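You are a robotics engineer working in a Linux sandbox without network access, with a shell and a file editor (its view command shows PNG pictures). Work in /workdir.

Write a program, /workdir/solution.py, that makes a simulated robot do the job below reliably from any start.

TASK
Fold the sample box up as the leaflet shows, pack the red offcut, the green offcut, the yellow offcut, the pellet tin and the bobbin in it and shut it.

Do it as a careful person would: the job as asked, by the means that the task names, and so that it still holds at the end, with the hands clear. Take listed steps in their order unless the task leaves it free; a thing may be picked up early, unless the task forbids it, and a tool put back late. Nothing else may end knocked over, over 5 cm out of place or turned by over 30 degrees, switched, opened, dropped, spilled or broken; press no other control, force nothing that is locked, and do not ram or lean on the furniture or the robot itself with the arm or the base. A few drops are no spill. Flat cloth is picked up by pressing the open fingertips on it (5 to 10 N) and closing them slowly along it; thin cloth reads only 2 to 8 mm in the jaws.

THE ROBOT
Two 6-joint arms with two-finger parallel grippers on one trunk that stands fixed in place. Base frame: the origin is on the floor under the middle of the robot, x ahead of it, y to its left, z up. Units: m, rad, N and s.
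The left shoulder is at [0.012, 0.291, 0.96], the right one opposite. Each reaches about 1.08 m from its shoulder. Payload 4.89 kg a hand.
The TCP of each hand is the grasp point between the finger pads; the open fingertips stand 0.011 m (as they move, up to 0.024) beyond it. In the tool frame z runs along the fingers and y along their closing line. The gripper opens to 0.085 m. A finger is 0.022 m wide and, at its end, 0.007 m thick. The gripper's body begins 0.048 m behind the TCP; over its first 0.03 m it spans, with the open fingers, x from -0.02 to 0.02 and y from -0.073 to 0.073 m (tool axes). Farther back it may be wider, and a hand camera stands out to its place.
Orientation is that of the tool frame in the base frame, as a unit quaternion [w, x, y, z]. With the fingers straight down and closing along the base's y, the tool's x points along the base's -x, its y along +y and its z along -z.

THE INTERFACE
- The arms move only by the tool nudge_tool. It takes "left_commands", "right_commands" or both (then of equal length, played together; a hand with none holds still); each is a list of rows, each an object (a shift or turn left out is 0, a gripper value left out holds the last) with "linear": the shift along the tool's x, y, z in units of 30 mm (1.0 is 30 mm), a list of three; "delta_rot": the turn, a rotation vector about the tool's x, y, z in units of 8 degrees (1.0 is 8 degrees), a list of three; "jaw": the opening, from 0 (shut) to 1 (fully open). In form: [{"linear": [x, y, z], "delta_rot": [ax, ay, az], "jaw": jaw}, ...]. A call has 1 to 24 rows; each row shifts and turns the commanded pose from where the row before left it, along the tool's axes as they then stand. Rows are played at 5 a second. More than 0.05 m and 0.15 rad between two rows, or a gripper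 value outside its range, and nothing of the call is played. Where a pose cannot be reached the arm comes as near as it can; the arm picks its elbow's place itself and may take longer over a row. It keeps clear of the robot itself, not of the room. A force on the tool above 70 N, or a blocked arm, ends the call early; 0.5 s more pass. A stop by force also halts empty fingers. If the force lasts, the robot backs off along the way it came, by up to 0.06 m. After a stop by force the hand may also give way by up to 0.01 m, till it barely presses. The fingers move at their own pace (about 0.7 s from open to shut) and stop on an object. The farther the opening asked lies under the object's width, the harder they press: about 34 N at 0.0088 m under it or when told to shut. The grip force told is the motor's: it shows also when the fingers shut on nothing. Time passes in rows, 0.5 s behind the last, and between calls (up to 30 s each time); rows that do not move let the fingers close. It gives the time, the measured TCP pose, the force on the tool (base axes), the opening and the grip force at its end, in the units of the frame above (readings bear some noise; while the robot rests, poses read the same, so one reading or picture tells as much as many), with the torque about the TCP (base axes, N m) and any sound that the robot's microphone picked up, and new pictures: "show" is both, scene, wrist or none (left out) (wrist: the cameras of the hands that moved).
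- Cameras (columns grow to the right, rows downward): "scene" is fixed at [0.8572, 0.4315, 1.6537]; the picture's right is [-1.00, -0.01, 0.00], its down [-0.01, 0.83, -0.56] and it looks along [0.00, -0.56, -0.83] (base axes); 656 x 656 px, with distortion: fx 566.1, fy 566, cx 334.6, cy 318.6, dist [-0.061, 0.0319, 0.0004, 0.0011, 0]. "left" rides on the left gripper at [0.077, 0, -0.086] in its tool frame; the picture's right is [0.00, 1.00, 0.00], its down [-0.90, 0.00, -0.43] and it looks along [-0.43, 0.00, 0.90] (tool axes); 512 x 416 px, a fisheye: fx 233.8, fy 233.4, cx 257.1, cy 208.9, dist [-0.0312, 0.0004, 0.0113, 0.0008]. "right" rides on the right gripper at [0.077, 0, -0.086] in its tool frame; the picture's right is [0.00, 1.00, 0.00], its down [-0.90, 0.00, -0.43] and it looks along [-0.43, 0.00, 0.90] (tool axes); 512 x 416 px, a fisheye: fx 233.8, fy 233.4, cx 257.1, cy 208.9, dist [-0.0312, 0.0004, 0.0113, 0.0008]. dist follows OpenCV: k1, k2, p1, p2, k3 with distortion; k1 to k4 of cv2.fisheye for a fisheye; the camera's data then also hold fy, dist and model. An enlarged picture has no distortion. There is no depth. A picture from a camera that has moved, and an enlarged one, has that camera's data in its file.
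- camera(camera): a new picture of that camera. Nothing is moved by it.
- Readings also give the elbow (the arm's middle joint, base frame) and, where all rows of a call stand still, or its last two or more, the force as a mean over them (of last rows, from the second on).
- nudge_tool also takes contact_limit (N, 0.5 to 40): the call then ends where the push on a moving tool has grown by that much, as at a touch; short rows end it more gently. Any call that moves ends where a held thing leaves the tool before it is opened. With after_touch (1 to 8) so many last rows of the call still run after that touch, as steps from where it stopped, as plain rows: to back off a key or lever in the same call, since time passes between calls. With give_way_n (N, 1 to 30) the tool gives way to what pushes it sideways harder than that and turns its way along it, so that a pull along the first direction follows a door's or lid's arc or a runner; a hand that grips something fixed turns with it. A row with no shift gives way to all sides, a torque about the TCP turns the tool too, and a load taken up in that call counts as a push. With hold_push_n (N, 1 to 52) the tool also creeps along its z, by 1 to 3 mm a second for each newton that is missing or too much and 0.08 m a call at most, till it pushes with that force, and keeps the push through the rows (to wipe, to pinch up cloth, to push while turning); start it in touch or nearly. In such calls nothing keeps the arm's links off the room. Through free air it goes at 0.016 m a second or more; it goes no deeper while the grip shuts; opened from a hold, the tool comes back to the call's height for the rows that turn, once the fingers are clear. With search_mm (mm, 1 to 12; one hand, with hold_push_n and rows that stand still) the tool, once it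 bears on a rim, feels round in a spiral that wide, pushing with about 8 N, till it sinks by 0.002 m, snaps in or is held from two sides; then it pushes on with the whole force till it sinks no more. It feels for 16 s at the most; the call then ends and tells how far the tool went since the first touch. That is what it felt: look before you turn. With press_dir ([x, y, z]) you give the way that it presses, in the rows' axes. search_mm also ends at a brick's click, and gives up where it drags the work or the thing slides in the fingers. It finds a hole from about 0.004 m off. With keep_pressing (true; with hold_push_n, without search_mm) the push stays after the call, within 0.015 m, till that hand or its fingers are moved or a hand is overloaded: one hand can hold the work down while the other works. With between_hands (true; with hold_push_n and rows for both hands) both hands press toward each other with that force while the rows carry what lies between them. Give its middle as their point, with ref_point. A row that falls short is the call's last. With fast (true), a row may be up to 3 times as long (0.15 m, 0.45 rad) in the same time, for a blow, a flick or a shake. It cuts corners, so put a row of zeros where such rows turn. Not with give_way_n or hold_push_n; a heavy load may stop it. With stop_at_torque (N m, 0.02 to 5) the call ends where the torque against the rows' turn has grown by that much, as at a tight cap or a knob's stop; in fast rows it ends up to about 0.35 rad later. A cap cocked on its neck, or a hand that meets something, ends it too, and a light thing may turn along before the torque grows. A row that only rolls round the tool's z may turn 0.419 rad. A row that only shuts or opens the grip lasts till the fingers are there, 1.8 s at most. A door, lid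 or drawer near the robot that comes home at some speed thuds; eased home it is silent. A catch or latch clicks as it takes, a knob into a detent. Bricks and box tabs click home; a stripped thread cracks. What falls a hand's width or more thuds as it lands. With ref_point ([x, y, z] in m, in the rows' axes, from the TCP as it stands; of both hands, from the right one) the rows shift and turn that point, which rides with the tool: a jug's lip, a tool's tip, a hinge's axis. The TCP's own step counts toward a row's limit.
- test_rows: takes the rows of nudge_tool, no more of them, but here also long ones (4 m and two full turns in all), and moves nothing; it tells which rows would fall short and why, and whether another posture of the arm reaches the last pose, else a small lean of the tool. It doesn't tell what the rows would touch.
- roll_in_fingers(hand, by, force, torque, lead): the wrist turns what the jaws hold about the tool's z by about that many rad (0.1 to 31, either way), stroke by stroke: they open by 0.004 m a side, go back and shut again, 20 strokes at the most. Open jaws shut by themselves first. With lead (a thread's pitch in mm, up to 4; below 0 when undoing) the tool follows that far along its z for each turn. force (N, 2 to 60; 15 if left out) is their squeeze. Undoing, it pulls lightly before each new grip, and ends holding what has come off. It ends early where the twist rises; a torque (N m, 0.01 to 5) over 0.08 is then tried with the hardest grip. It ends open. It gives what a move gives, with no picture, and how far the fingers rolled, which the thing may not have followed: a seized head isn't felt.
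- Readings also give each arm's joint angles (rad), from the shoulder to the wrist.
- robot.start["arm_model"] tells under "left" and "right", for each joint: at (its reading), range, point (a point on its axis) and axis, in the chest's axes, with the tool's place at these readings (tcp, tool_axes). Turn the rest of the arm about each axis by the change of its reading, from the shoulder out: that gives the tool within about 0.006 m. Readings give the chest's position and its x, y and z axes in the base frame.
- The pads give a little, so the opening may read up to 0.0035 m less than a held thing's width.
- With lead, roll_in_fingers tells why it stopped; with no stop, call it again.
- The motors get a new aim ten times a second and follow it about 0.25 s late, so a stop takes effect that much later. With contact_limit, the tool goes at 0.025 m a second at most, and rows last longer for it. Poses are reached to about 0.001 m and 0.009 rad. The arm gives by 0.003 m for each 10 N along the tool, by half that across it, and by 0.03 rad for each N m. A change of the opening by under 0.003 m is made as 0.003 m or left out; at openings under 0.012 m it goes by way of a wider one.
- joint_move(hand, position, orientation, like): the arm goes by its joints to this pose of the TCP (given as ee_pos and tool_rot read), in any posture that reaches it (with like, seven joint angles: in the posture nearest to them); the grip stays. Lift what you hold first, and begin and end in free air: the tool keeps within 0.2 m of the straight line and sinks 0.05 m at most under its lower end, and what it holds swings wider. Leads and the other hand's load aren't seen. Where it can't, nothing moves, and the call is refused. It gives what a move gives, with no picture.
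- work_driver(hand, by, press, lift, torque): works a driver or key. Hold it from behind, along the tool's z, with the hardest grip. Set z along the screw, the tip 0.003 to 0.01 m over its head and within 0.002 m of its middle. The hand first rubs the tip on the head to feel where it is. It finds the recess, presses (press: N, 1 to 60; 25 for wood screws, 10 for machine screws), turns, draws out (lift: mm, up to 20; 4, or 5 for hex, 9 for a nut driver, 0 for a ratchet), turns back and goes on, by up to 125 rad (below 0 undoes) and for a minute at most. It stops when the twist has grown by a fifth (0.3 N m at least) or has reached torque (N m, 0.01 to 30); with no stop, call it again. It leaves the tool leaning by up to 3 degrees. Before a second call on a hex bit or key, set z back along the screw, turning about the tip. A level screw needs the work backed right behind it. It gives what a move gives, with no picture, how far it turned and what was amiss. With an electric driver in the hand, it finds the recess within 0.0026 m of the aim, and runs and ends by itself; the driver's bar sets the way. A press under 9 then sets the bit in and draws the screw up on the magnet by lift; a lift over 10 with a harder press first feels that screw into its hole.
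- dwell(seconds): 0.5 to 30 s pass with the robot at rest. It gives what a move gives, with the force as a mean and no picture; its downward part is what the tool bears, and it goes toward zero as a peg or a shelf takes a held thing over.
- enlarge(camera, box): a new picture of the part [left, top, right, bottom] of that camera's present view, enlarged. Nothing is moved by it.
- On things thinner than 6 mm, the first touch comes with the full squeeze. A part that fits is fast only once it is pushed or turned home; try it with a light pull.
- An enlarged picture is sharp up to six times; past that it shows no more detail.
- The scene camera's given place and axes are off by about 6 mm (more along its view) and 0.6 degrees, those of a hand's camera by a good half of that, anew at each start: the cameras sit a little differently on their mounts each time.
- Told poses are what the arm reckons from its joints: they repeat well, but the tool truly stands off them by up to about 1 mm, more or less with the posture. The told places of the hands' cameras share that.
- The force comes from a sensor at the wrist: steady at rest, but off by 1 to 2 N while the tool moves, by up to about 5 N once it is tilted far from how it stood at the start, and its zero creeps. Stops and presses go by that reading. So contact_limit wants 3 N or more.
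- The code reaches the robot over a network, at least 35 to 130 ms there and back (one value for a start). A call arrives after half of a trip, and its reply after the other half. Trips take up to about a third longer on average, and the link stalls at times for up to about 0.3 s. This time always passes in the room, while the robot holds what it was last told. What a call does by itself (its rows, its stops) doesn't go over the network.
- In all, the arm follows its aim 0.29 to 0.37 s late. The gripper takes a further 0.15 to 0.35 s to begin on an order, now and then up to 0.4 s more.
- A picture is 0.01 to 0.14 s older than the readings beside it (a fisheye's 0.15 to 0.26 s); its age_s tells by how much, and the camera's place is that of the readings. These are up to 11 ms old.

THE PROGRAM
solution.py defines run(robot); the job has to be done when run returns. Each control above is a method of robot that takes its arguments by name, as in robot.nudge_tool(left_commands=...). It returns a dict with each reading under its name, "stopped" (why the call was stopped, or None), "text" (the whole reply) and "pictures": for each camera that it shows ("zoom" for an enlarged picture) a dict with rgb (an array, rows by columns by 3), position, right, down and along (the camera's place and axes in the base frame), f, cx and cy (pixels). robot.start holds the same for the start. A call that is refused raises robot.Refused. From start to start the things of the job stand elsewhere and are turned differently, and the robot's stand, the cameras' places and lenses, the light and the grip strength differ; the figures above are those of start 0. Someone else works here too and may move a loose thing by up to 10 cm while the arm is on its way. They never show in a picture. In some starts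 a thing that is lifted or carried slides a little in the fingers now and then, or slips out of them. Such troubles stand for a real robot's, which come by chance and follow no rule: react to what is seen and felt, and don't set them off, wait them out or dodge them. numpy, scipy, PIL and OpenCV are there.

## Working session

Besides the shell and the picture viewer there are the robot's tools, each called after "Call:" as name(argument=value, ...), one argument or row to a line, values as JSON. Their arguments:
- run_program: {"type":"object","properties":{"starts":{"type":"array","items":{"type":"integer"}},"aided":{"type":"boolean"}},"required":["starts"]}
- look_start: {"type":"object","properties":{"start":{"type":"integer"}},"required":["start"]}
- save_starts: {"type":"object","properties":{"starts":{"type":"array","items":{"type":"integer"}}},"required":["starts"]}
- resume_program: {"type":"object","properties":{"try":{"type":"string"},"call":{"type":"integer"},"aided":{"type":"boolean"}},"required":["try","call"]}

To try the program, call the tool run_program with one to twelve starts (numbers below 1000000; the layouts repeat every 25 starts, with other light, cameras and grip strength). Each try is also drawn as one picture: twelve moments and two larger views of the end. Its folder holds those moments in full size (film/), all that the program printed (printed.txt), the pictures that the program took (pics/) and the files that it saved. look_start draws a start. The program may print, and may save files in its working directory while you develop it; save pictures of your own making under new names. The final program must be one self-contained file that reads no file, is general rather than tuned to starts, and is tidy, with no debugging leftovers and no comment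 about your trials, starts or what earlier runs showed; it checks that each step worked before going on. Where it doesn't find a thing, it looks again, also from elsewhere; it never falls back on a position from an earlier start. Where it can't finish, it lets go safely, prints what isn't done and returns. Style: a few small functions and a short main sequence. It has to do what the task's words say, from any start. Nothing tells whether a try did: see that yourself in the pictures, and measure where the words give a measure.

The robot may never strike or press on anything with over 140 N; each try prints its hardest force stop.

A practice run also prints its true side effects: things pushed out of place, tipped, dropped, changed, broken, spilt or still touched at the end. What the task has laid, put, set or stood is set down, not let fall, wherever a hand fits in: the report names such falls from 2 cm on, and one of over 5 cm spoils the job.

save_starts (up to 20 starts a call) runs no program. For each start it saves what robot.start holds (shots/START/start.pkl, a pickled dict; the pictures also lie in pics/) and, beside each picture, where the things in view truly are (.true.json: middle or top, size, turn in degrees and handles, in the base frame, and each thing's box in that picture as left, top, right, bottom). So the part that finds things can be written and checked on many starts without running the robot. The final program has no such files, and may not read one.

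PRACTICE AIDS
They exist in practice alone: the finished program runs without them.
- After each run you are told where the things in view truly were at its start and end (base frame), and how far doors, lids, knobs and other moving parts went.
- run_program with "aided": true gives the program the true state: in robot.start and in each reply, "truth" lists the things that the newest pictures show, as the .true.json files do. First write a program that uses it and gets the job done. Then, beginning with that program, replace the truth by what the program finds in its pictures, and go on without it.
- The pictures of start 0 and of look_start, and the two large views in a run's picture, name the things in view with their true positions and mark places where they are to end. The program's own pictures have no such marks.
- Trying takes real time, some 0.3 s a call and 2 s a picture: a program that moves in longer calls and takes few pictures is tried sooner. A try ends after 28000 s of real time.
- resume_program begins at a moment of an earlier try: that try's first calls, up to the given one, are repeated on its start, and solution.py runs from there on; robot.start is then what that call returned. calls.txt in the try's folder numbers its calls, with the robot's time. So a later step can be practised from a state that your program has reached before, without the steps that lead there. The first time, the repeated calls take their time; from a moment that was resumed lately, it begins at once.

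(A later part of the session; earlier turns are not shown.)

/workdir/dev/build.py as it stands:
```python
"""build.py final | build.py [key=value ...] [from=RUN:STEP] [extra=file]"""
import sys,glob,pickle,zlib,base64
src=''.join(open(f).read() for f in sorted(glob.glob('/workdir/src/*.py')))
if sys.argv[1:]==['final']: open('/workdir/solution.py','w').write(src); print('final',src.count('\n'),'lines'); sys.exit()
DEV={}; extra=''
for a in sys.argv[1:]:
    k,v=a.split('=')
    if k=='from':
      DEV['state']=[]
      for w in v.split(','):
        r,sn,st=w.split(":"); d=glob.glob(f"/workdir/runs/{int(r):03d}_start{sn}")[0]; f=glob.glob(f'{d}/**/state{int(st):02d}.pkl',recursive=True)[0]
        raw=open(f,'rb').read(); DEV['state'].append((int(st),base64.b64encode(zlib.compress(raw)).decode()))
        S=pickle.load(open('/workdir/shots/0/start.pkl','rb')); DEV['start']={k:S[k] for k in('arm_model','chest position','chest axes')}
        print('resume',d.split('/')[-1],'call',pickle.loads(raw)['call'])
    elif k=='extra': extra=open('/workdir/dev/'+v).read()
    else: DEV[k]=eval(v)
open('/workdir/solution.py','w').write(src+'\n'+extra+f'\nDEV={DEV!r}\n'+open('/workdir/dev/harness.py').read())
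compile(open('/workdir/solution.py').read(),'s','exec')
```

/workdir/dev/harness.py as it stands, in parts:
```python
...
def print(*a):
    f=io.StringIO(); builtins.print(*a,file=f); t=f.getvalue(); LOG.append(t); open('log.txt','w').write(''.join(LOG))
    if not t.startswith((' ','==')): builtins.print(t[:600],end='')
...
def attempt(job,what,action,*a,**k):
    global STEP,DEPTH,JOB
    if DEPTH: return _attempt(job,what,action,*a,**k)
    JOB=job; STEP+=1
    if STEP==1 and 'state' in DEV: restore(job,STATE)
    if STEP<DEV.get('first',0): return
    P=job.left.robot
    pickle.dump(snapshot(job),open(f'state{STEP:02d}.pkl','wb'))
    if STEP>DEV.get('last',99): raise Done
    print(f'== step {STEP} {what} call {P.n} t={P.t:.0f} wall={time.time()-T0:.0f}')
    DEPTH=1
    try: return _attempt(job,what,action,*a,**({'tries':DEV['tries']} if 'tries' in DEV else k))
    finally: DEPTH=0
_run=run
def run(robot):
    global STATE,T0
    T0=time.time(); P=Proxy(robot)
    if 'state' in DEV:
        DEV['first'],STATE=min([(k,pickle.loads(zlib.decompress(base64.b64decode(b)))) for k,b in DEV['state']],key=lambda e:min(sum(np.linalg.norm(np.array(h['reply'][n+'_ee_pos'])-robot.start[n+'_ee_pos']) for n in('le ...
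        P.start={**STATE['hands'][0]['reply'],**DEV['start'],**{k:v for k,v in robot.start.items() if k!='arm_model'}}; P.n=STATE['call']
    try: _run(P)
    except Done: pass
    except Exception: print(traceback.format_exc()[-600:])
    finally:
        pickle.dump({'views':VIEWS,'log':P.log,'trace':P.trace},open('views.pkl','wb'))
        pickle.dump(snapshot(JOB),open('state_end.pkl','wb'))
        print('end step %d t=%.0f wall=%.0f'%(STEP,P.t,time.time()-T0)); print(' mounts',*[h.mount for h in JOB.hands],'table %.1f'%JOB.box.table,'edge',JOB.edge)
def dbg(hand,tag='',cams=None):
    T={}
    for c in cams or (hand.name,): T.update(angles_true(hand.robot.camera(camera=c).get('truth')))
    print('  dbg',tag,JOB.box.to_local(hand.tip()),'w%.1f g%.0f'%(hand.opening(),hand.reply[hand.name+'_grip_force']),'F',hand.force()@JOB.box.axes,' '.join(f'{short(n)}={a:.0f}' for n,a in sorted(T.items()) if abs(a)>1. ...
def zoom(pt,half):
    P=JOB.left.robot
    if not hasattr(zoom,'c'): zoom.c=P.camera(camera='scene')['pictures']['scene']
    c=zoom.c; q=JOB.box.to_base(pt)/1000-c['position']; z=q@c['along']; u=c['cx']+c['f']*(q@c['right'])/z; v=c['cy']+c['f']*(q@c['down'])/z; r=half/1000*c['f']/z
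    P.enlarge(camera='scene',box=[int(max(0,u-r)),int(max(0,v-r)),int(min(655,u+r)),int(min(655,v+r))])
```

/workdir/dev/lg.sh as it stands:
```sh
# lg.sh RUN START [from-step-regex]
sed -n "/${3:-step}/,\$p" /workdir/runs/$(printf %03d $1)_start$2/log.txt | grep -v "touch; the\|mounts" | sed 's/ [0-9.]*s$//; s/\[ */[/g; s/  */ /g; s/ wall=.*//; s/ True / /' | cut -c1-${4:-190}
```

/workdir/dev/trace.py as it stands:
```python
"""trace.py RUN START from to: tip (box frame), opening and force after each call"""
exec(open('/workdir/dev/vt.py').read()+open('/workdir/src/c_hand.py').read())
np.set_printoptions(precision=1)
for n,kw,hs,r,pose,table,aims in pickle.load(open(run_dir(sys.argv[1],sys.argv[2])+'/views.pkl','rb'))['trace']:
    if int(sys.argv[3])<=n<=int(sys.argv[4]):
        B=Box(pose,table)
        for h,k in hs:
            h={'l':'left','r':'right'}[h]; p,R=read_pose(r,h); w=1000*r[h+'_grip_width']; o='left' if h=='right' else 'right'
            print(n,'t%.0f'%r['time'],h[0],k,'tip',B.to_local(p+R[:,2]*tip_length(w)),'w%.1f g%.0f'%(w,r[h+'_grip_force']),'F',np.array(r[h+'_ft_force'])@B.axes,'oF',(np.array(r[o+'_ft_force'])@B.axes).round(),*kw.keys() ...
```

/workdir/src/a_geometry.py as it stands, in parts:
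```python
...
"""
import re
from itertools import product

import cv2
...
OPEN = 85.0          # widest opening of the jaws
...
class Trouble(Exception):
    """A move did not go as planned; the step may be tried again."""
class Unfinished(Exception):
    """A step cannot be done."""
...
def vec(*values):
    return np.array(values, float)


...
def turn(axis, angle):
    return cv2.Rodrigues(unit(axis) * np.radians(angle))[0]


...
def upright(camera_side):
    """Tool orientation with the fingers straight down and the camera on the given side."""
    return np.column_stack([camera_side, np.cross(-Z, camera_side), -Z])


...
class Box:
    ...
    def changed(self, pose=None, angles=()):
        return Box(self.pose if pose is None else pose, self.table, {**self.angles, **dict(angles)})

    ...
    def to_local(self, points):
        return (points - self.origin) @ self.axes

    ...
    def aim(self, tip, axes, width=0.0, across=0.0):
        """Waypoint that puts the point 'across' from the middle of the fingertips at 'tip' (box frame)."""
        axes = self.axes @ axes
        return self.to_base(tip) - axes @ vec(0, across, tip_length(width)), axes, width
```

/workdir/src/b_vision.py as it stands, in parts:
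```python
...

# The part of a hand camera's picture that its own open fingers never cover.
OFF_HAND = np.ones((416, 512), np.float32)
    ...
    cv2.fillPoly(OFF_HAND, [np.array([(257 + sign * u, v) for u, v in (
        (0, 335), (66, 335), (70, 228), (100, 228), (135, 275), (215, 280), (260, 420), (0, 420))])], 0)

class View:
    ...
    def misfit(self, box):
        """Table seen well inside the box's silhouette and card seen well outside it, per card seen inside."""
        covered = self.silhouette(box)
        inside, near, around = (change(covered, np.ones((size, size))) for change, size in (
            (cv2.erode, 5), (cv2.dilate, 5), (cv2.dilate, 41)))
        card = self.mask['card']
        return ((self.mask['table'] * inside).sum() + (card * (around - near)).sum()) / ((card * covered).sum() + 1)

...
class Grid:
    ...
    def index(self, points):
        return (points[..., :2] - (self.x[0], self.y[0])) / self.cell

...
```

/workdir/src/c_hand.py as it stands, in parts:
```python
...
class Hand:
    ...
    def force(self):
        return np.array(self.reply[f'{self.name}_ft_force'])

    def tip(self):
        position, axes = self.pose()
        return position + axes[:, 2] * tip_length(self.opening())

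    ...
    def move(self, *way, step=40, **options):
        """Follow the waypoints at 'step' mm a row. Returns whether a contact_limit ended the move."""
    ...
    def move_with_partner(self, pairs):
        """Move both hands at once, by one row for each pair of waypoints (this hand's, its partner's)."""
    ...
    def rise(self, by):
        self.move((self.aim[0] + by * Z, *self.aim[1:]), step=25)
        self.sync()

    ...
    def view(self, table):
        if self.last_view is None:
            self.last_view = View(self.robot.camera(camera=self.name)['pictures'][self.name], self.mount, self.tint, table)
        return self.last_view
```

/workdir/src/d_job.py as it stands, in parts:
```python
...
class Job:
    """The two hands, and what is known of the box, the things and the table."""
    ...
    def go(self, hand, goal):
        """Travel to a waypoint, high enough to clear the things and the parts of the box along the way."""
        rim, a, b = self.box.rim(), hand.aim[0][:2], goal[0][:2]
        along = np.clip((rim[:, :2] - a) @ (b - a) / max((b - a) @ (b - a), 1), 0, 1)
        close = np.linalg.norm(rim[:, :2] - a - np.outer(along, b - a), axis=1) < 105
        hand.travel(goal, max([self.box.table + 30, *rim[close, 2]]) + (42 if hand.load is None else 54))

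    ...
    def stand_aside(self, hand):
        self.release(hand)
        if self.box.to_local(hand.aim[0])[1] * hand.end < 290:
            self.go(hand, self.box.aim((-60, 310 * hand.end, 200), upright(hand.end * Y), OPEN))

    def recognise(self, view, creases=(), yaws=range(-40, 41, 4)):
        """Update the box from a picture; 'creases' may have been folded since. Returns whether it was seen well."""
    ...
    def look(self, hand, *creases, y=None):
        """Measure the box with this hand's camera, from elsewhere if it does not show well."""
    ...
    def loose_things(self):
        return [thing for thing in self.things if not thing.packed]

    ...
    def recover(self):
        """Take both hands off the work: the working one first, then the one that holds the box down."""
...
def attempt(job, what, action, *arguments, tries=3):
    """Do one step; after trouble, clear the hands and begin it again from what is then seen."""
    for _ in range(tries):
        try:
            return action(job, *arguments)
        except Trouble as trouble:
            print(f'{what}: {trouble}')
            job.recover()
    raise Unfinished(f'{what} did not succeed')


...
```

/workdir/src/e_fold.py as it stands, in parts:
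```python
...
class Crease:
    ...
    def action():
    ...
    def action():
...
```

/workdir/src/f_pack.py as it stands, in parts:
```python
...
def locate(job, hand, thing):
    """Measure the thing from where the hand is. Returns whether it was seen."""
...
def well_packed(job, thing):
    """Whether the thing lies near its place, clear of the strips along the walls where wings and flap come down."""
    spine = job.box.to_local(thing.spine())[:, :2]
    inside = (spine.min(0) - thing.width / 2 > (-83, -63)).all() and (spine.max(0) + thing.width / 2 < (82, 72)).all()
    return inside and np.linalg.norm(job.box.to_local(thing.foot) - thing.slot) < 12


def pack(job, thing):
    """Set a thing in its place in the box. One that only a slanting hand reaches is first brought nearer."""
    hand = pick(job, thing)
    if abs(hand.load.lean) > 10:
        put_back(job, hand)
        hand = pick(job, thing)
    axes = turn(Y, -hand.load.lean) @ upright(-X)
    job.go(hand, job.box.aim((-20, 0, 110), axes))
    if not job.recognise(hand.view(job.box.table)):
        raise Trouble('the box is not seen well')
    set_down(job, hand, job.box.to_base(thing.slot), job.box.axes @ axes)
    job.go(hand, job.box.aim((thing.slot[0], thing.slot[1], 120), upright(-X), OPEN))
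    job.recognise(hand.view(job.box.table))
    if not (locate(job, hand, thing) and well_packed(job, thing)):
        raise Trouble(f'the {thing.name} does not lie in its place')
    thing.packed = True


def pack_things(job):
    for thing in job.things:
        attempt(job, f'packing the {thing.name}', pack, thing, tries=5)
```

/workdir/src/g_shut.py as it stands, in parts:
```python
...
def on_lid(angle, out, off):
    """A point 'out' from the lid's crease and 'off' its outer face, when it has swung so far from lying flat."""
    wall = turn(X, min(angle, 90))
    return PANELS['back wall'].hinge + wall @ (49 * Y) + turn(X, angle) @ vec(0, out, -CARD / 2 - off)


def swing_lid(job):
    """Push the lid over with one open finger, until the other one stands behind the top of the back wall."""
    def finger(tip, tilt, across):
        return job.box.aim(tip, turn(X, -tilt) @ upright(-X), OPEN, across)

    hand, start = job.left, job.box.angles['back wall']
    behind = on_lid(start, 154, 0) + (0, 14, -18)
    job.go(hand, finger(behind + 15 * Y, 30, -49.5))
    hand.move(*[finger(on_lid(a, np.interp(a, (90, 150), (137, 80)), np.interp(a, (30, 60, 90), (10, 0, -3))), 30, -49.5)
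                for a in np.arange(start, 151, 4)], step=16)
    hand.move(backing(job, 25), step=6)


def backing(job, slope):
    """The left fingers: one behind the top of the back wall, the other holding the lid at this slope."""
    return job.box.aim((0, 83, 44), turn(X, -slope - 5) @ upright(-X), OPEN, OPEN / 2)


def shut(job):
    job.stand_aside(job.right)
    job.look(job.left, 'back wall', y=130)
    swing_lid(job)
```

View /workdir/pics/sheet.png

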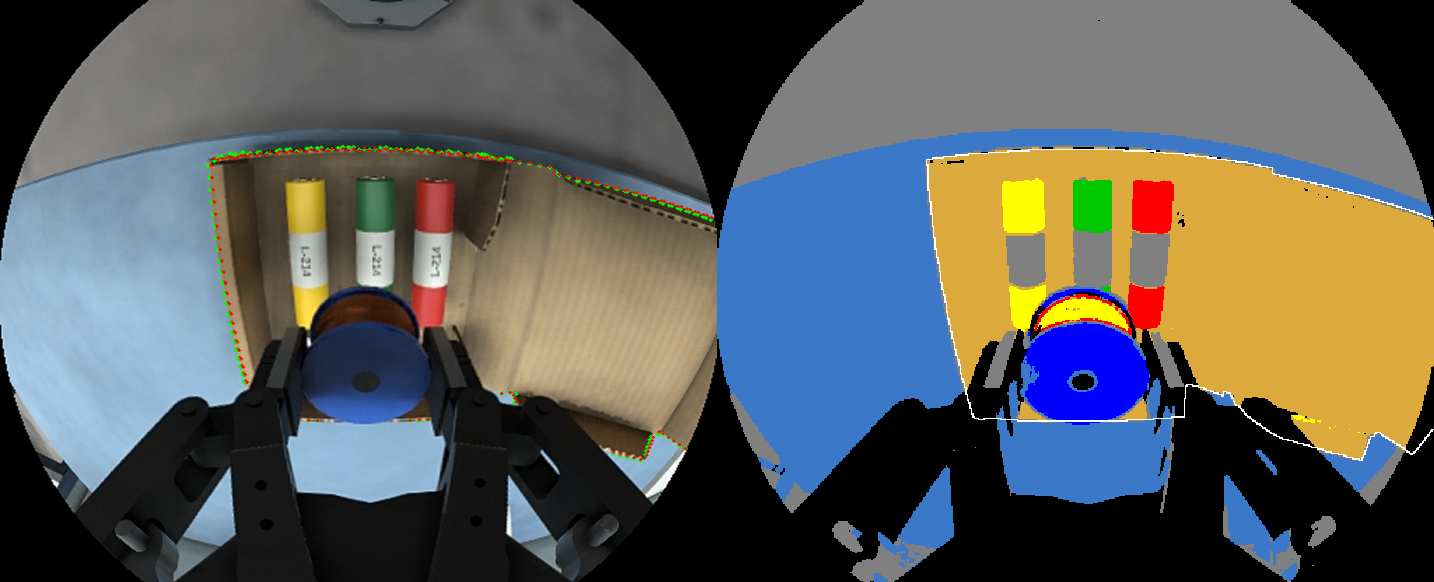

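```bash
cd /workdir; cat > dev/ed.py <<'EOF'
def sub(f,a,b):
    f='/workdir/'+f if '/' in f else __import__('glob').glob(f'/workdir/src/{f}_*.py')[0]
    s=open(f).read(); assert s.count(a)==1,(f,s.count(a),a); open(f,'w').write(s.replace(a,b))
def cut(f,a,b,new):
    "replace from a up to (not including) b"
    f=__import__('glob').glob(f'/workdir/src/{f}_*.py')[0]
    s=open(f).read(); i=s.index(a); j=s.index(b,i+1) if b else len(s); open(f,'w').write(s[:i]+new+s[j:])
EOF
python3 - <<'EOF'
exec(open('/workdir/dev/ed.py').read())
sub('b',"that its own open fingers never cover.","that neither its own fingers nor what they hold can cover.")
sub('b',"(0, 335), (66, 335), (70, 228)","(0, 195), (45, 205), (70, 228)")
sub('b',"(self.mask['table'] * inside).sum()","(self.mask['table'] * inside * OFF_HAND).sum()")
cut('g','def swing_lid',None,'''def backing(job, slope):
    """The left fingers: one behind the top of the back wall, the other holding the lid at this slope."""
    return job.box.aim((0, 83, 44), turn(X, -slope - 5) @ upright(-X), OPEN, OPEN / 2)


def swing_lid(job):
    """Push the lid over with one open finger, until the other one stands behind the top of the back wall."""
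    def finger(tip):
        return job.box.aim(tip, turn(X, -30) @ upright(-X), OPEN, -OPEN / 2 - 7)

    hand, start = job.left, job.box.angles['back wall']
    job.go(hand, finger(on_lid(start, 154, 0) + (0, 25, -18)))
    way = [finger(on_lid(a, np.interp(a, (90, 150), (137, 80)), np.interp(a, (30, 60, 90), (10, 0, -3))))
           for a in np.arange(start, 151, 4)]
    for i in range(0, len(way), 5):
        hand.move(*way[i:i + 5], step=16)
        probe(job, hand)
    hand.move(backing(job, 25), step=6)


def tuck_flap(job):
    """Bend the flap in with the right fingers while the left ones lower the lid, until it is behind the front wall."""
    def finger(y, z):
        axes = turn(X, 12) @ upright(-Y)
        return job.box.aim(vec(0, y, z) + 11 * axes[:, 0], axes)

    hand = job.right
    job.go(hand, finger(-105, 120))
    probe(job, hand)
    hand.move(*[finger(*p) for p in ((-90, 108), (-80, 96), (-73, 89), (-66, 86))], step=5)
    probe(job, hand)
    hand.move_with_partner([(finger(-66, np.interp(slope, (13, 25), (58, 86))), backing(job, slope)) for slope in range(25, 12, -1)])
    probe(job, hand)
    hand.move(finger(-80, 64), finger(-120, 110), step=10)
    probe(job, hand)
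    job.left.move(*[backing(job, slope) for slope in range(12, -3, -1)])
    probe(job, hand)
    job.left.rise(100)


def probe(job, hand):
    pass


def shut(job):
    job.stand_aside(job.right)
    job.look(job.left, 'back wall', y=130)
    swing_lid(job)
    tuck_flap(job)
    probe(job, job.right)
''')
EOF
cat > dev/x2.py <<'EOF'
def probe(job,hand):
    dbg(hand,hand.name,('scene',)); print('     L',job.box.to_local(job.left.tip()),job.left.force()@job.box.axes); zoom((0,40,70),170)
EOF
python3 dev/build.py tries=1 last=21 from=65:6:20 extra=x2.py
```

```text
resume 065_start6 call 276
```

Call:
resume_program(
  try="065_start6",
  call=276,
  aided=true,
)

```text
start 6: the program ran to its end; ended at 609 s after 8 calls; force stops 0; side effects: none; picture: runs/066_start6/film.png
truly, at the start (base frame, m): sample box middle [0.72, -0.067, 0.741], turned 6.0 degrees; red offcut middle [0.86, -0.315, 0.752], turned 91.0 degrees; sample box inside top [0.72, -0.065, 0.743], turned 6.0 degrees; green offcut middle [0.988, -0.199, 0.752], turned -66.0 degrees; yellow offcut middle [0.872, -0.437, 0.752], turned -87.0 degrees; pellet tin middle [1.072, -0.335, 0.755], turned 130.0 degrees; bobbin middle [0.903, 0.484, 0.755], turned 98.0 degrees; sample box left lid wing middle [0.591, 0.13, 0.741], turned to 0.0 degrees (shut 90.0, open 0.0); sample box left back ear middle [0.593, 0.025, 0.741], turned to 0.0 degrees (shut 90.0, open 0.0); sample box lid middle [0.697, 0.139, 0.741], turned to 0.0 degrees (shut 90.0, open 0.0); sample box back wall middle [0.708, 0.039, 0.741], turned to -0.0 degrees (shut 90.0, open 0.0); sample box inner wall middle [0.738, -0.227, 0.741], turned to -0.0 degrees (shut 90.0, open 0.0); sample box left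 side middle [0.605, -0.08, 0.741], turned to 0.0 degrees (shut 90.0, open 0.0); sample box lid flap middle [0.686, 0.235, 0.741], turned to 0.0 degrees (shut 90.0, open 0.0); sample box left front ear middle [0.617, -0.187, 0.741], turned to -0.0 degrees (shut 90.0, open 0.0); sample box wall top middle [0.735, -0.2, 0.741], turned to -0.0 degrees (shut 90.0, open 0.0)
truly, at the end (base frame, m): sample box middle [0.696, -0.048, 0.741], turned 1.0 degrees; red offcut middle [0.671, -0.003, 0.755], turned -178.0 degrees; sample box inside top [0.696, -0.046, 0.743], turned 1.0 degrees; green offcut middle [0.672, -0.041, 0.755], turned 2.0 degrees; yellow offcut middle [0.672, -0.085, 0.755], turned 1.0 degrees; pellet tin middle [0.747, -0.079, 0.758], turned 133.0 degrees; bobbin middle [0.89, 0.47, 0.755], turned 115.0 degrees; sample box wall top middle [0.698, -0.126, 0.79], turned to 91.1 degrees (shut 90.0, open 0.0); sample box front wall middle [0.698, -0.13, 0.766], turned to 89.4 degrees (shut 90.0, open 0.0); sample box inner wall middle [0.697, -0.122, 0.766], turned to 88.1 degrees (shut 90.0, open 0.0); sample box lid flap middle [0.691, 0.2, 0.876], turned to 56.3 degrees (shut 90.0, open 0.0); sample box right lid wing middle [0.777, 0.131, 0.83], turned to 99.0 degrees (shut 90.0, open 0.0); sample box left side middle [0.604, -0.05, 0.766], turned to 89.3 degrees (shut 90.0, open 0.0); sample box lid middle [0.693, 0.137, 0.813], turned to -1.8 degrees (shut 90.0, open 0.0); sample box right side middle [0.788, -0.046, 0.766], turned to 89.3 degrees (shut 90.0, open 0.0); sample box left back ear middle [0.63, 0.026, 0.766], turned to 97.1 degrees (shut 90.0, open 0.0)
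truly, parts that move: sample box left lid wing turns from 90 (shut) to 0 (open) degrees: 0 at the start, 0 to 95.8 on the way, 95.7 at the end; sample box left back ear turns from 90 (shut) to 0 (open) degrees: 0 at the start, 0 to 97.1 on the way, 97.1 at the end; sample box lid turns from 90 (shut) to 0 (open) degrees: 0 at the start, -1.8 to 0 on the way, -1.8 at the end; sample box back wall turns from 90 (shut) to 0 (open) degrees: -0 at the start, -0 to 36 on the way, 35.7 at the end; sample box inner wall turns from 90 (shut) to 0 (open) degrees: -0 at the start, -0 to 88.1 on the way, 88.1 at the end; sample box left side turns from 90 (shut) to 0 (open) degrees: 0 at the start, 0 to 89.3 on the way, 89.3 at the end; sample box lid flap turns from 90 (shut) to 0 (open) degrees: 0 at the start, 0 to 56.3 on the way, 56.3 at the end; sample box left front ear turns from 90 (shut) to 0 (open) degrees: -0 at the start, -0 to -0 on the way, -0 at the end
packing the bobbin: left hand stopped in row 6 (left hand): the held thing left the tool; the commanded pose is now the measured one
Not done: packing the bobbin did not succeed.
end step 20 t=609 wall=21
```

```bash
cd /workdir; sh dev/lg.sh 66 6 "step 20" 170; python3 dev/trace.py 66 6 276 290; tail -12 runs/066_start6/calls.txt | cut -c1-200
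```

```text
== step 20 packing the bobbin call 276 t=590
 grasp left head 1 lean 0 roll 0 open 66 depth 4.0
 bobbin 0.93 [901.5 484.2 740. ] 0 err [-1.5 0.2] 
 grasp left head 1 lean 0 roll 0 open 66 depth 4.0
 [284] stop: stopped in row 6 (left hand): the held thing left the tool; the commanded pose is now the 
 [284] >> heard: thud
packing the bobbin: left hand stopped in row 6 (left hand): the held thing left the tool; the commanded pose is now the measured one
Not done: packing the bobbin did not succeed.
end step 20 t=609
277 t594 r 13 tip [ -60.1 -310.2  198.4] w84.8 g0 F [-0.2 -0.4 -0.8] oF [-0. -1.  0.] 
278 t599 l 15 tip [211.7 528.7 111.6] w84.8 g0 F [-0.4 -0.4 -0.5] oF [-0.  0. -0.] 
280 t600 l 3 tip [214.  527.5  65.5] w66.0 g0 F [-0.3 -0.4  0. ] oF [-1.  0. -0.] 
281 t603 l 11 tip [214.2 527.9  14.5] w66.0 g0 F [-0.2  0.1  0.5] oF [-0.  0. -0.] contact_limit 
282 t606 l 2 tip [214.3 528.   10.4] w45.6 g27 F [ 0.1 -0.2  0.6] oF [-0.  0. -0.] 
283 t607 l 3 tip [213.9 528.1  35. ] w45.6 g27 F [-0.4  0.3 -1.7] oF [-0.  0. -0.] 
284 t609 l 22 tip [198.2 491.  185.4] w0.0 g20 F [-1.  -0.7 -0.1] oF [-0. -0. -1.] STOP
273 587.5 s nudge_tool
274 589.0 s nudge_tool
275 590.4 s nudge_tool
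276 590.5 s camera
277 593.9 s nudge_tool
278 598.7 s nudge_tool
279 598.8 s camera
280 600.5 s nudge_tool
281 603.4 s nudge_tool
282 605.5 s nudge_tool
283 606.9 s nudge_tool
284 608.7 s nudge_tool
```

```bash
cd /workdir; python3 - <<'EOF'
exec(open('/workdir/dev/ed.py').read())
sub('dev/harness.py',"({'tries':DEV['tries']} if 'tries' in DEV else k)","({'tries':DEV['tries']} if 'tries' in DEV and 'packing' not in what else k)")
EOF
python3 dev/build.py tries=1 last=21 from=65:6:20 extra=x2.py
```

```text
resume 065_start6 call 276
```

Call:
resume_program(
  try="065_start6",
  call=276,
  aided=true,
)

```text
start 6: the program ran to its end; ended at 663 s after 57 calls; force stops 0; side effects: none; picture: runs/067_start6/film.png
truly, at the start (base frame, m): sample box middle [0.72, -0.067, 0.741], turned 6.0 degrees; red offcut middle [0.86, -0.315, 0.752], turned 91.0 degrees; sample box inside top [0.72, -0.065, 0.743], turned 6.0 degrees; green offcut middle [0.988, -0.199, 0.752], turned -66.0 degrees; yellow offcut middle [0.872, -0.437, 0.752], turned -87.0 degrees; pellet tin middle [1.072, -0.335, 0.755], turned 130.0 degrees; bobbin middle [0.903, 0.484, 0.755], turned 98.0 degrees; sample box left lid wing middle [0.591, 0.13, 0.741], turned to 0.0 degrees (shut 90.0, open 0.0); sample box left back ear middle [0.593, 0.025, 0.741], turned to 0.0 degrees (shut 90.0, open 0.0); sample box lid middle [0.697, 0.139, 0.741], turned to 0.0 degrees (shut 90.0, open 0.0); sample box back wall middle [0.708, 0.039, 0.741], turned to -0.0 degrees (shut 90.0, open 0.0); sample box inner wall middle [0.738, -0.227, 0.741], turned to -0.0 degrees (shut 90.0, open 0.0); sample box left side middle [0.605, -0.08, 0.741], turned to 0.0 degrees (shut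 90.0, open 0.0); sample box lid flap middle [0.686, 0.235, 0.741], turned to 0.0 degrees (shut 90.0, open 0.0); sample box left front ear middle [0.617, -0.187, 0.741], turned to -0.0 degrees (shut 90.0, open 0.0); sample box wall top middle [0.735, -0.2, 0.741], turned to -0.0 degrees (shut 90.0, open 0.0)
truly, at the end (base frame, m): sample box middle [0.696, -0.049, 0.741], turned 1.0 degrees; red offcut middle [0.671, -0.004, 0.755], turned -178.0 degrees; sample box inside top [0.696, -0.047, 0.743], turned 1.0 degrees; green offcut middle [0.672, -0.042, 0.755], turned 2.0 degrees; yellow offcut middle [0.672, -0.086, 0.755], turned 1.0 degrees; pellet tin middle [0.747, -0.079, 0.758], turned 133.0 degrees; bobbin middle [0.748, -0.015, 0.758], turned 98.0 degrees; sample box wall top middle [0.697, -0.127, 0.79], turned to 91.0 degrees (shut 90.0, open 0.0); sample box lid middle [0.696, -0.042, 0.789], turned to 92.7 degrees (shut 90.0, open 0.0); sample box front wall middle [0.697, -0.131, 0.766], turned to 89.4 degrees (shut 90.0, open 0.0); sample box inner wall middle [0.697, -0.123, 0.766], turned to 88.1 degrees (shut 90.0, open 0.0); sample box lid flap middle [0.697, -0.119, 0.768], turned to 87.1 degrees (shut 90.0, open 0.0); sample box left front ear middle [0.635, -0.128, 0.766], turned to 89.6 degrees (shut 90.0, open 0.0); sample box right front ear middle [0.76, -0.126, 0.766], turned to 89.6 degrees (shut 90.0, open 0.0); sample box back wall middle [0.694, 0.034, 0.766], turned to 88.1 degrees (shut 90.0, open 0.0); sample box right back ear middle [0.759, 0.029, 0.766], turned to 93.6 degrees (shut 90.0, open 0.0)
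truly, parts that move: sample box left lid wing turns from 90 (shut) to 0 (open) degrees: 0 at the start, 0 to 95.7 on the way, 95.7 at the end; sample box left back ear turns from 90 (shut) to 0 (open) degrees: 0 at the start, 0 to 97.1 on the way, 97 at the end; sample box lid turns from 90 (shut) to 0 (open) degrees: 0 at the start, -1.8 to 92.7 on the way, 92.7 at the end; sample box back wall turns from 90 (shut) to 0 (open) degrees: -0 at the start, -0 to 90.7 on the way, 88.1 at the end; sample box inner wall turns from 90 (shut) to 0 (open) degrees: -0 at the start, -0 to 88.1 on the way, 88.1 at the end; sample box left side turns from 90 (shut) to 0 (open) degrees: 0 at the start, 0 to 89.3 on the way, 89.3 at the end; sample box lid flap turns from 90 (shut) to 0 (open) degrees: 0 at the start, 0 to 104.6 on the way, 87.1 at the end; sample box left front ear turns from 90 (shut) to 0 (open) degrees: -0 at the start, -0 to 89.6 on the way, 89.6 at the end
end step 21 t=663 wall=136
```

```bash
cd /workdir; sh dev/lg.sh 67 6 "step 20" 170
```

```text
== step 20 packing the bobbin call 276 t=590
 grasp left head 1 lean 0 roll 0 open 66 depth 4.0
 bobbin 0.92 [901.1 484.4 740. ] 0 err [-1.9 0.4] 
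 grasp left head 1 lean 0 roll 0 open 66 depth 4.0
 [286] look l [695.4 -48.6 0.5] err [-0.8 -0.8 -0.8] mis 0.000 (155, 0.79) bw=34/36 flap=50 nbe=97/97 nw=94 fbe=98/98 fw=97
 [292] look l [696.1 -48.2 0.9] err [-0.3 -0.6 -0.1] mis 0.003 (153, 0.92) bw=34/36 flap=51 nbe=98/97 nw=94 fbe=98/96 fw=97/99
 bobbin 0.95 [747.3 -16. 743. ] 0 err [-0.7 0. ] 
== step 21 shutting the lid call 292 t=623
 [294] look l [696. -49. 1.] err [-0.4 -1.2 -0.2] mis 0.000 (173, 0.89) bw=34/36 flap=54/56 nbe=98/97 nw=94/96 fbe=98/96 fw=98/99
 dbg left [0.7 247.2 115.6] w85.2 g0 F [1.1 -0.1 -0.3] bw=51 fbe=96 fw=99 flap=56 nbe=97 nw=96 dY 1.2
 L [0.7 247.2 115.6] [1.1 -0.1 -0.3]
 dbg left [0.9 188.3 150.8] w85.2 g0 F [1.5 0.2 -0.3] bw=69 fbe=96 fw=99 flap=56 lid=4 nbe=97 nw=96 dY 1.2
 L [0.9 188.3 150.8] [1.5 0.2 -0.3]
 dbg left [0.4 122.3 162. ] w85.2 g0 F [0.3 0.4 -0.3] bw=87 fbe=96 fw=99 flap=56 lid=6 nbe=97 nw=96 dY 1.2
 L [0.4 122.3 162. ] [0.3 0.4 -0.3]
 dbg left [0.2 82.7 135.7] w85.2 g0 F [1. 1.4 1. ] bw=91 fbe=96 fw=99 flap=56 lid=21 nbe=97 nw=96 dY 1.2
 L [0.2 82.7 135.7] [1. 1.4 1. ]
 dbg left [-0.3 60. 100.1] w85.2 g0 F [0.7 -0.3 1.8] bw=91 fbe=96 fw=99 flap=56 lid=41 nbe=97 nw=96 dY 1.2
 L [-0.3 60. 100.1] [0.7 -0.3 1.8]
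 dbg left [0.2 53.9 64.3] w85.2 g0 F [1.1 -0.3 2.4] bw=91 fbe=96 fw=99 flap=56 lid=62 nbe=97 nw=96 dY 1.2
 L [0.2 53.9 64.3] [1.1 -0.3 2.4]
 dbg right [-0. -115.9 116.9] w0.0 g21 F [-0.3 -0.3 0.4] bw=91 fbe=96 fw=99 flap=56 lid=64 nbe=97 nw=96 dY 1.3
 L [0.2 46.5 64.8] [0.6 0.2 1.3]
 dbg right [0.4 -78. 84.1] w0.0 g17 F [0.1 -3.1 0.7] bw=89 fbe=96 fw=99 flap=95 lid=66 nbe=97 dY 1.0
 L [0.2 46.9 64.7] [0.5 2.2 0.7]
 dbg right [0.4 -77.5 54.6] w0.0 g17 F [0.7 -2.8 0.3] bw=90 fbe=96 flap=104 lid=76 dY 1.4
 L [0. 42.6 58.2] [1.5 2.5 2.9]
 dbg right [0.4 -130.7 107.3] w0.0 g22 F [-0.3 -0.4 0.2] bw=90 fbe=96 fw=99 flap=96 lid=76 nbe=97 nw=96 dY 1.3
 L [0.1 42.9 58. ] [1.1 1.7 2.6]
 dbg right [0.5 -130.5 107.3] w0.0 g22 F [-0.1 0.2 -0.1] bw=90 fbe=96 fw=99 lid=91 nbe=97 nw=96 dY 0.4
 L [-0.2 40.8 48. ] [-0.4 -0.1 2.7]
 dbg right [0.6 -130.5 107.2] w0.0 g21 F [-0.3 -0.1 -0.5] bw=88 fbe=94 flap=87 lid=93 dY 0.4
 L [-0.4 40.9 146.3] [0.6 -0.6 -0.4]
end step 21 t=663
```

```bash
cd /workdir; cat dev/sheet.py; python3 dev/sheet.py 67 4 320 zoom
```

```text
import sys,glob,cv2,numpy as np
# usage: sheet.py run cols size [pattern/indices...]
d=sorted(glob.glob(f'/workdir/runs/{int(sys.argv[1]):03d}_*'))[0]; cols=int(sys.argv[2]); S=int(sys.argv[3])
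fs=[f for f in sorted(glob.glob(d+'/pics/*.png')) if not f.split('/')[-1].startswith('000')]
if len(sys.argv)>4:
    sel=[]
    for a in sys.argv[4:]:
        if a[0].isdigit() and ':' in a or a.startswith(':') or a.startswith('-'):
            lo,hi=(a.split(':')+[''])[:2]; sel+=fs[int(lo) if lo else None:int(hi) if hi else None]
        else: sel+=[f for f in fs if a in f.split('/')[-1]]
    fs=sel
ims=[]
for f in fs:
    im=cv2.imread(f); k=S/max(im.shape[:2]); im=cv2.resize(im,None,fx=k,fy=k,interpolation=cv2.INTER_AREA)[:S,:S]
    g=np.clip((im/255.)**0.8*255*1.1,0,255).astype(np.uint8)
    im=cv2.copyMakeBorder(g,0,S-im.shape[0],0,S-im.shape[1],0); cv2.putText(im,f.split('/')[-1][:-4],(3,14),0,0.5,(0,255,255),1); ims.append(im)
while len(ims)%cols: ims.append(np.zeros((S,S,3),np.uint8))
cv2.imwrite('/workdir/pics/sheet.png',np.vstack([np.hstack(ims[i:i+cols]) for i in range(0,len(ims),cols)]))
print(len(fs),'pictures')
12 pictures
```

View /workdir/pics/sheet.png

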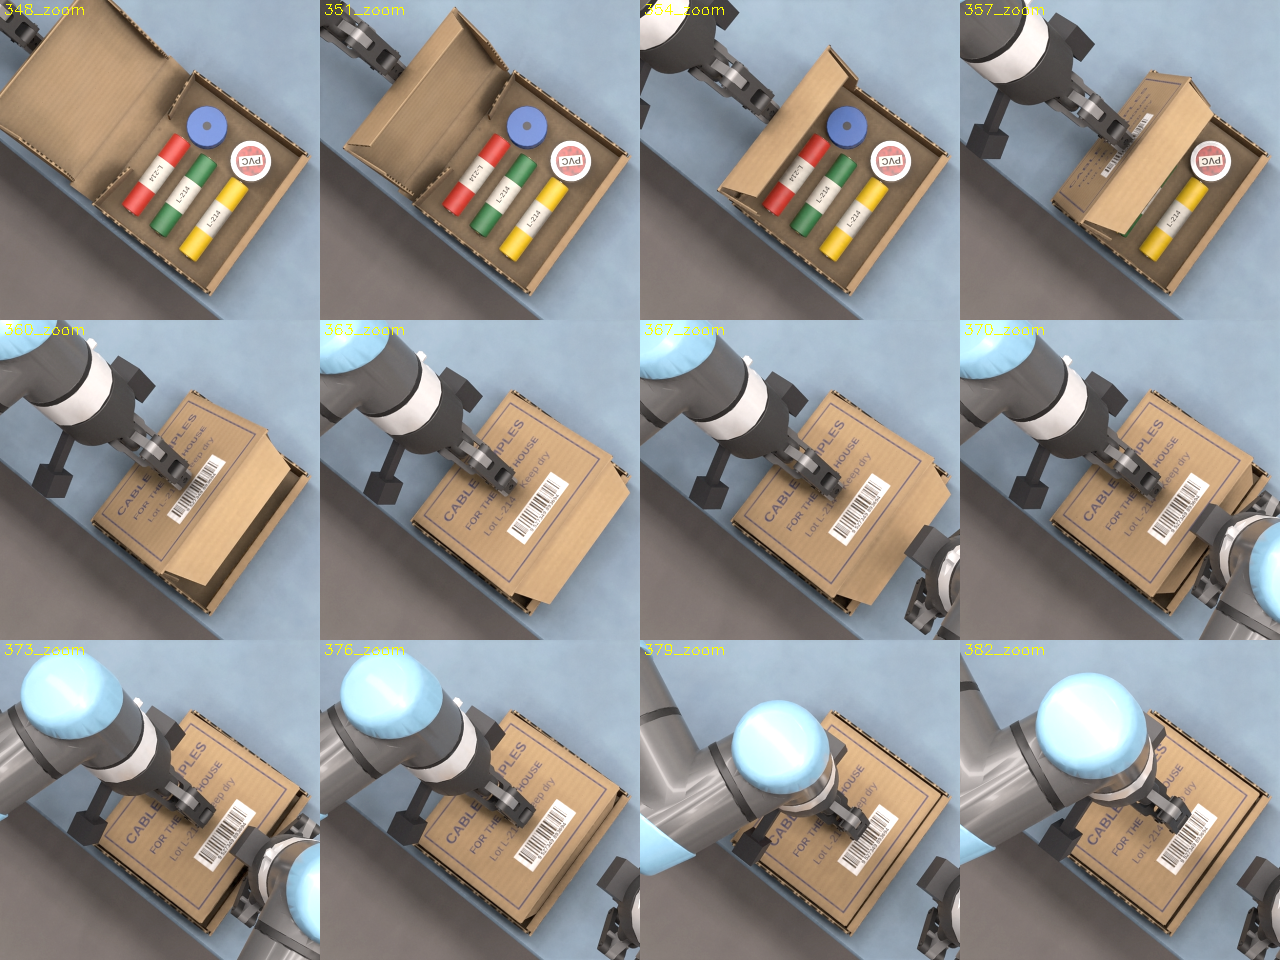

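```bash
cd /workdir; python3 - <<'EOF'
exec(open('/workdir/dev/ed.py').read())
cut('g','def swing_lid',None,'''def swing_lid(job):
    """Push the lid over with one open finger, until the other one stands behind the top of the back wall."""
    def finger(tip):
        return job.box.aim(tip, turn(X, -30) @ upright(-X), OPEN, -OPEN / 2 - 7)

    hand, start = job.left, job.box.angles['back wall'] + job.box.angles['lid'] / 2
    job.go(hand, finger(on_lid(start, 154, 0) + (0, 25, -18)))
    hand.move(*[finger(on_lid(a, np.interp(a, (90, 150), (137, 68)), np.interp(a, (30, 60, 90), (10, 0, -3))))
                for a in np.linspace(start, 150, 30)], step=16)
    hand.move(backing(job, 25), step=6)
    job.box = job.box.changed(angles={'back wall': 90, 'lid': 65})


def tuck_flap(job):
    """Bend the flap in with the right fingers while the left ones lower the lid, then press the lid home."""
    def finger(y, z):
        axes = turn(X, 12) @ upright(-Y)
        return job.box.aim(vec(0, y, z) + 11 * axes[:, 0], axes)

    hand = job.right
    job.go(hand, finger(-105, 120))
    hand.move(*[finger(*p) for p in ((-90, 108), (-80, 96), (-73, 89), (-65, 86))], step=5)
    hand.move_with_partner([(finger(-65, np.interp(slope, (13, 25), (58, 86))), backing(job, slope))
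                            for slope in range(25, 12, -1)])
    hand.move(finger(-80, 64), finger(-120, 110), step=10)
    job.left.move(*[backing(job, slope) for slope in range(12, -4, -1)], contact_limit=10)
    job.left.rise(100)
    job.box = job.box.changed(angles={'back wall': 89, 'lid': 91, 'flap': 88})


def shut(job):
    job.stand_aside(job.right)
    job.look(job.left, 'back wall', 'lid', y=130)
    swing_lid(job)
    tuck_flap(job)
    job.stand_aside(job.left)
    job.look(job.right, 'lid', 'back wall', y=-130)
    if job.box.angles['back wall'] + job.box.angles['lid'] < 175:
        raise Trouble('the lid does not stay shut')


def shut_box(job):
    attempt(job, 'shutting the lid', shut)
''')
cut('h','def run',None,'''def run(robot):
    job = Job(robot)
    stages = {'folding the box': fold_box, 'packing the things': pack_things, 'shutting the box': shut_box}
    try:
        attempt(job, 'finding the box and the things', get_ready)
        attempt(job, 'making room', make_room)
        for name in list(stages):
            stages[name](job)
            del stages[name]
        print('The box is folded, packed and shut.')
    except Unfinished as reason:
        print(f'Stopped, as {reason}. Not done: {", ".join(stages)}.')
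    with suppress(Unfinished):
        attempt(job, 'clearing the hands', Job.recover)
''')
sub('a',"import re\n","import re\nfrom contextlib import suppress\n")
sub('d','''    for _ in range(tries):
        try:
            return action(job, *arguments)
        except Trouble as trouble:
            print(f'{what}: {trouble}')
            job.recover()
''','''    for number in range(tries):
        try:
            if number:
                job.recover()
            return action(job, *arguments)
        except (Trouble, job.left.robot.Refused) as trouble:
            print(f'{what}: {trouble}')
''')
sub('f','''    job.go(hand, job.box.aim((thing.slot[0], thing.slot[1], 120), upright(-X), OPEN))
    job.recognise(hand.view(job.box.table))
    if not (locate(job, hand, thing) and well_packed(job, thing)):
        raise Trouble(f'the {thing.name} does not lie in its place')
    thing.packed = True


def pack_things(job):
    for thing in job.things:
        attempt(job, f'packing the {thing.name}', pack, thing, tries=5)
''','''    job.go(hand, job.box.aim((0, 0, 130), upright(-X), OPEN))
    job.recognise(hand.view(job.box.table))
    for other in job.things:
        if other.packed or other is thing:
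            other.packed = locate(job, hand, other) and well_packed(job, other)
    if not thing.packed:
        raise Trouble(f'the {thing.name} does not lie in its place')


def pack_things(job):
    for thing in job.things * 2:
        if not thing.packed:
            attempt(job, f'packing the {thing.name}', pack, thing, tries=6)
    if job.loose_things():
        raise Unfinished(f'the {job.loose_things()[0].name} does not stay in its place')
''')
EOF
python3 dev/build.py final; python3 dev/build.py
```

```text
final 1315 lines
```

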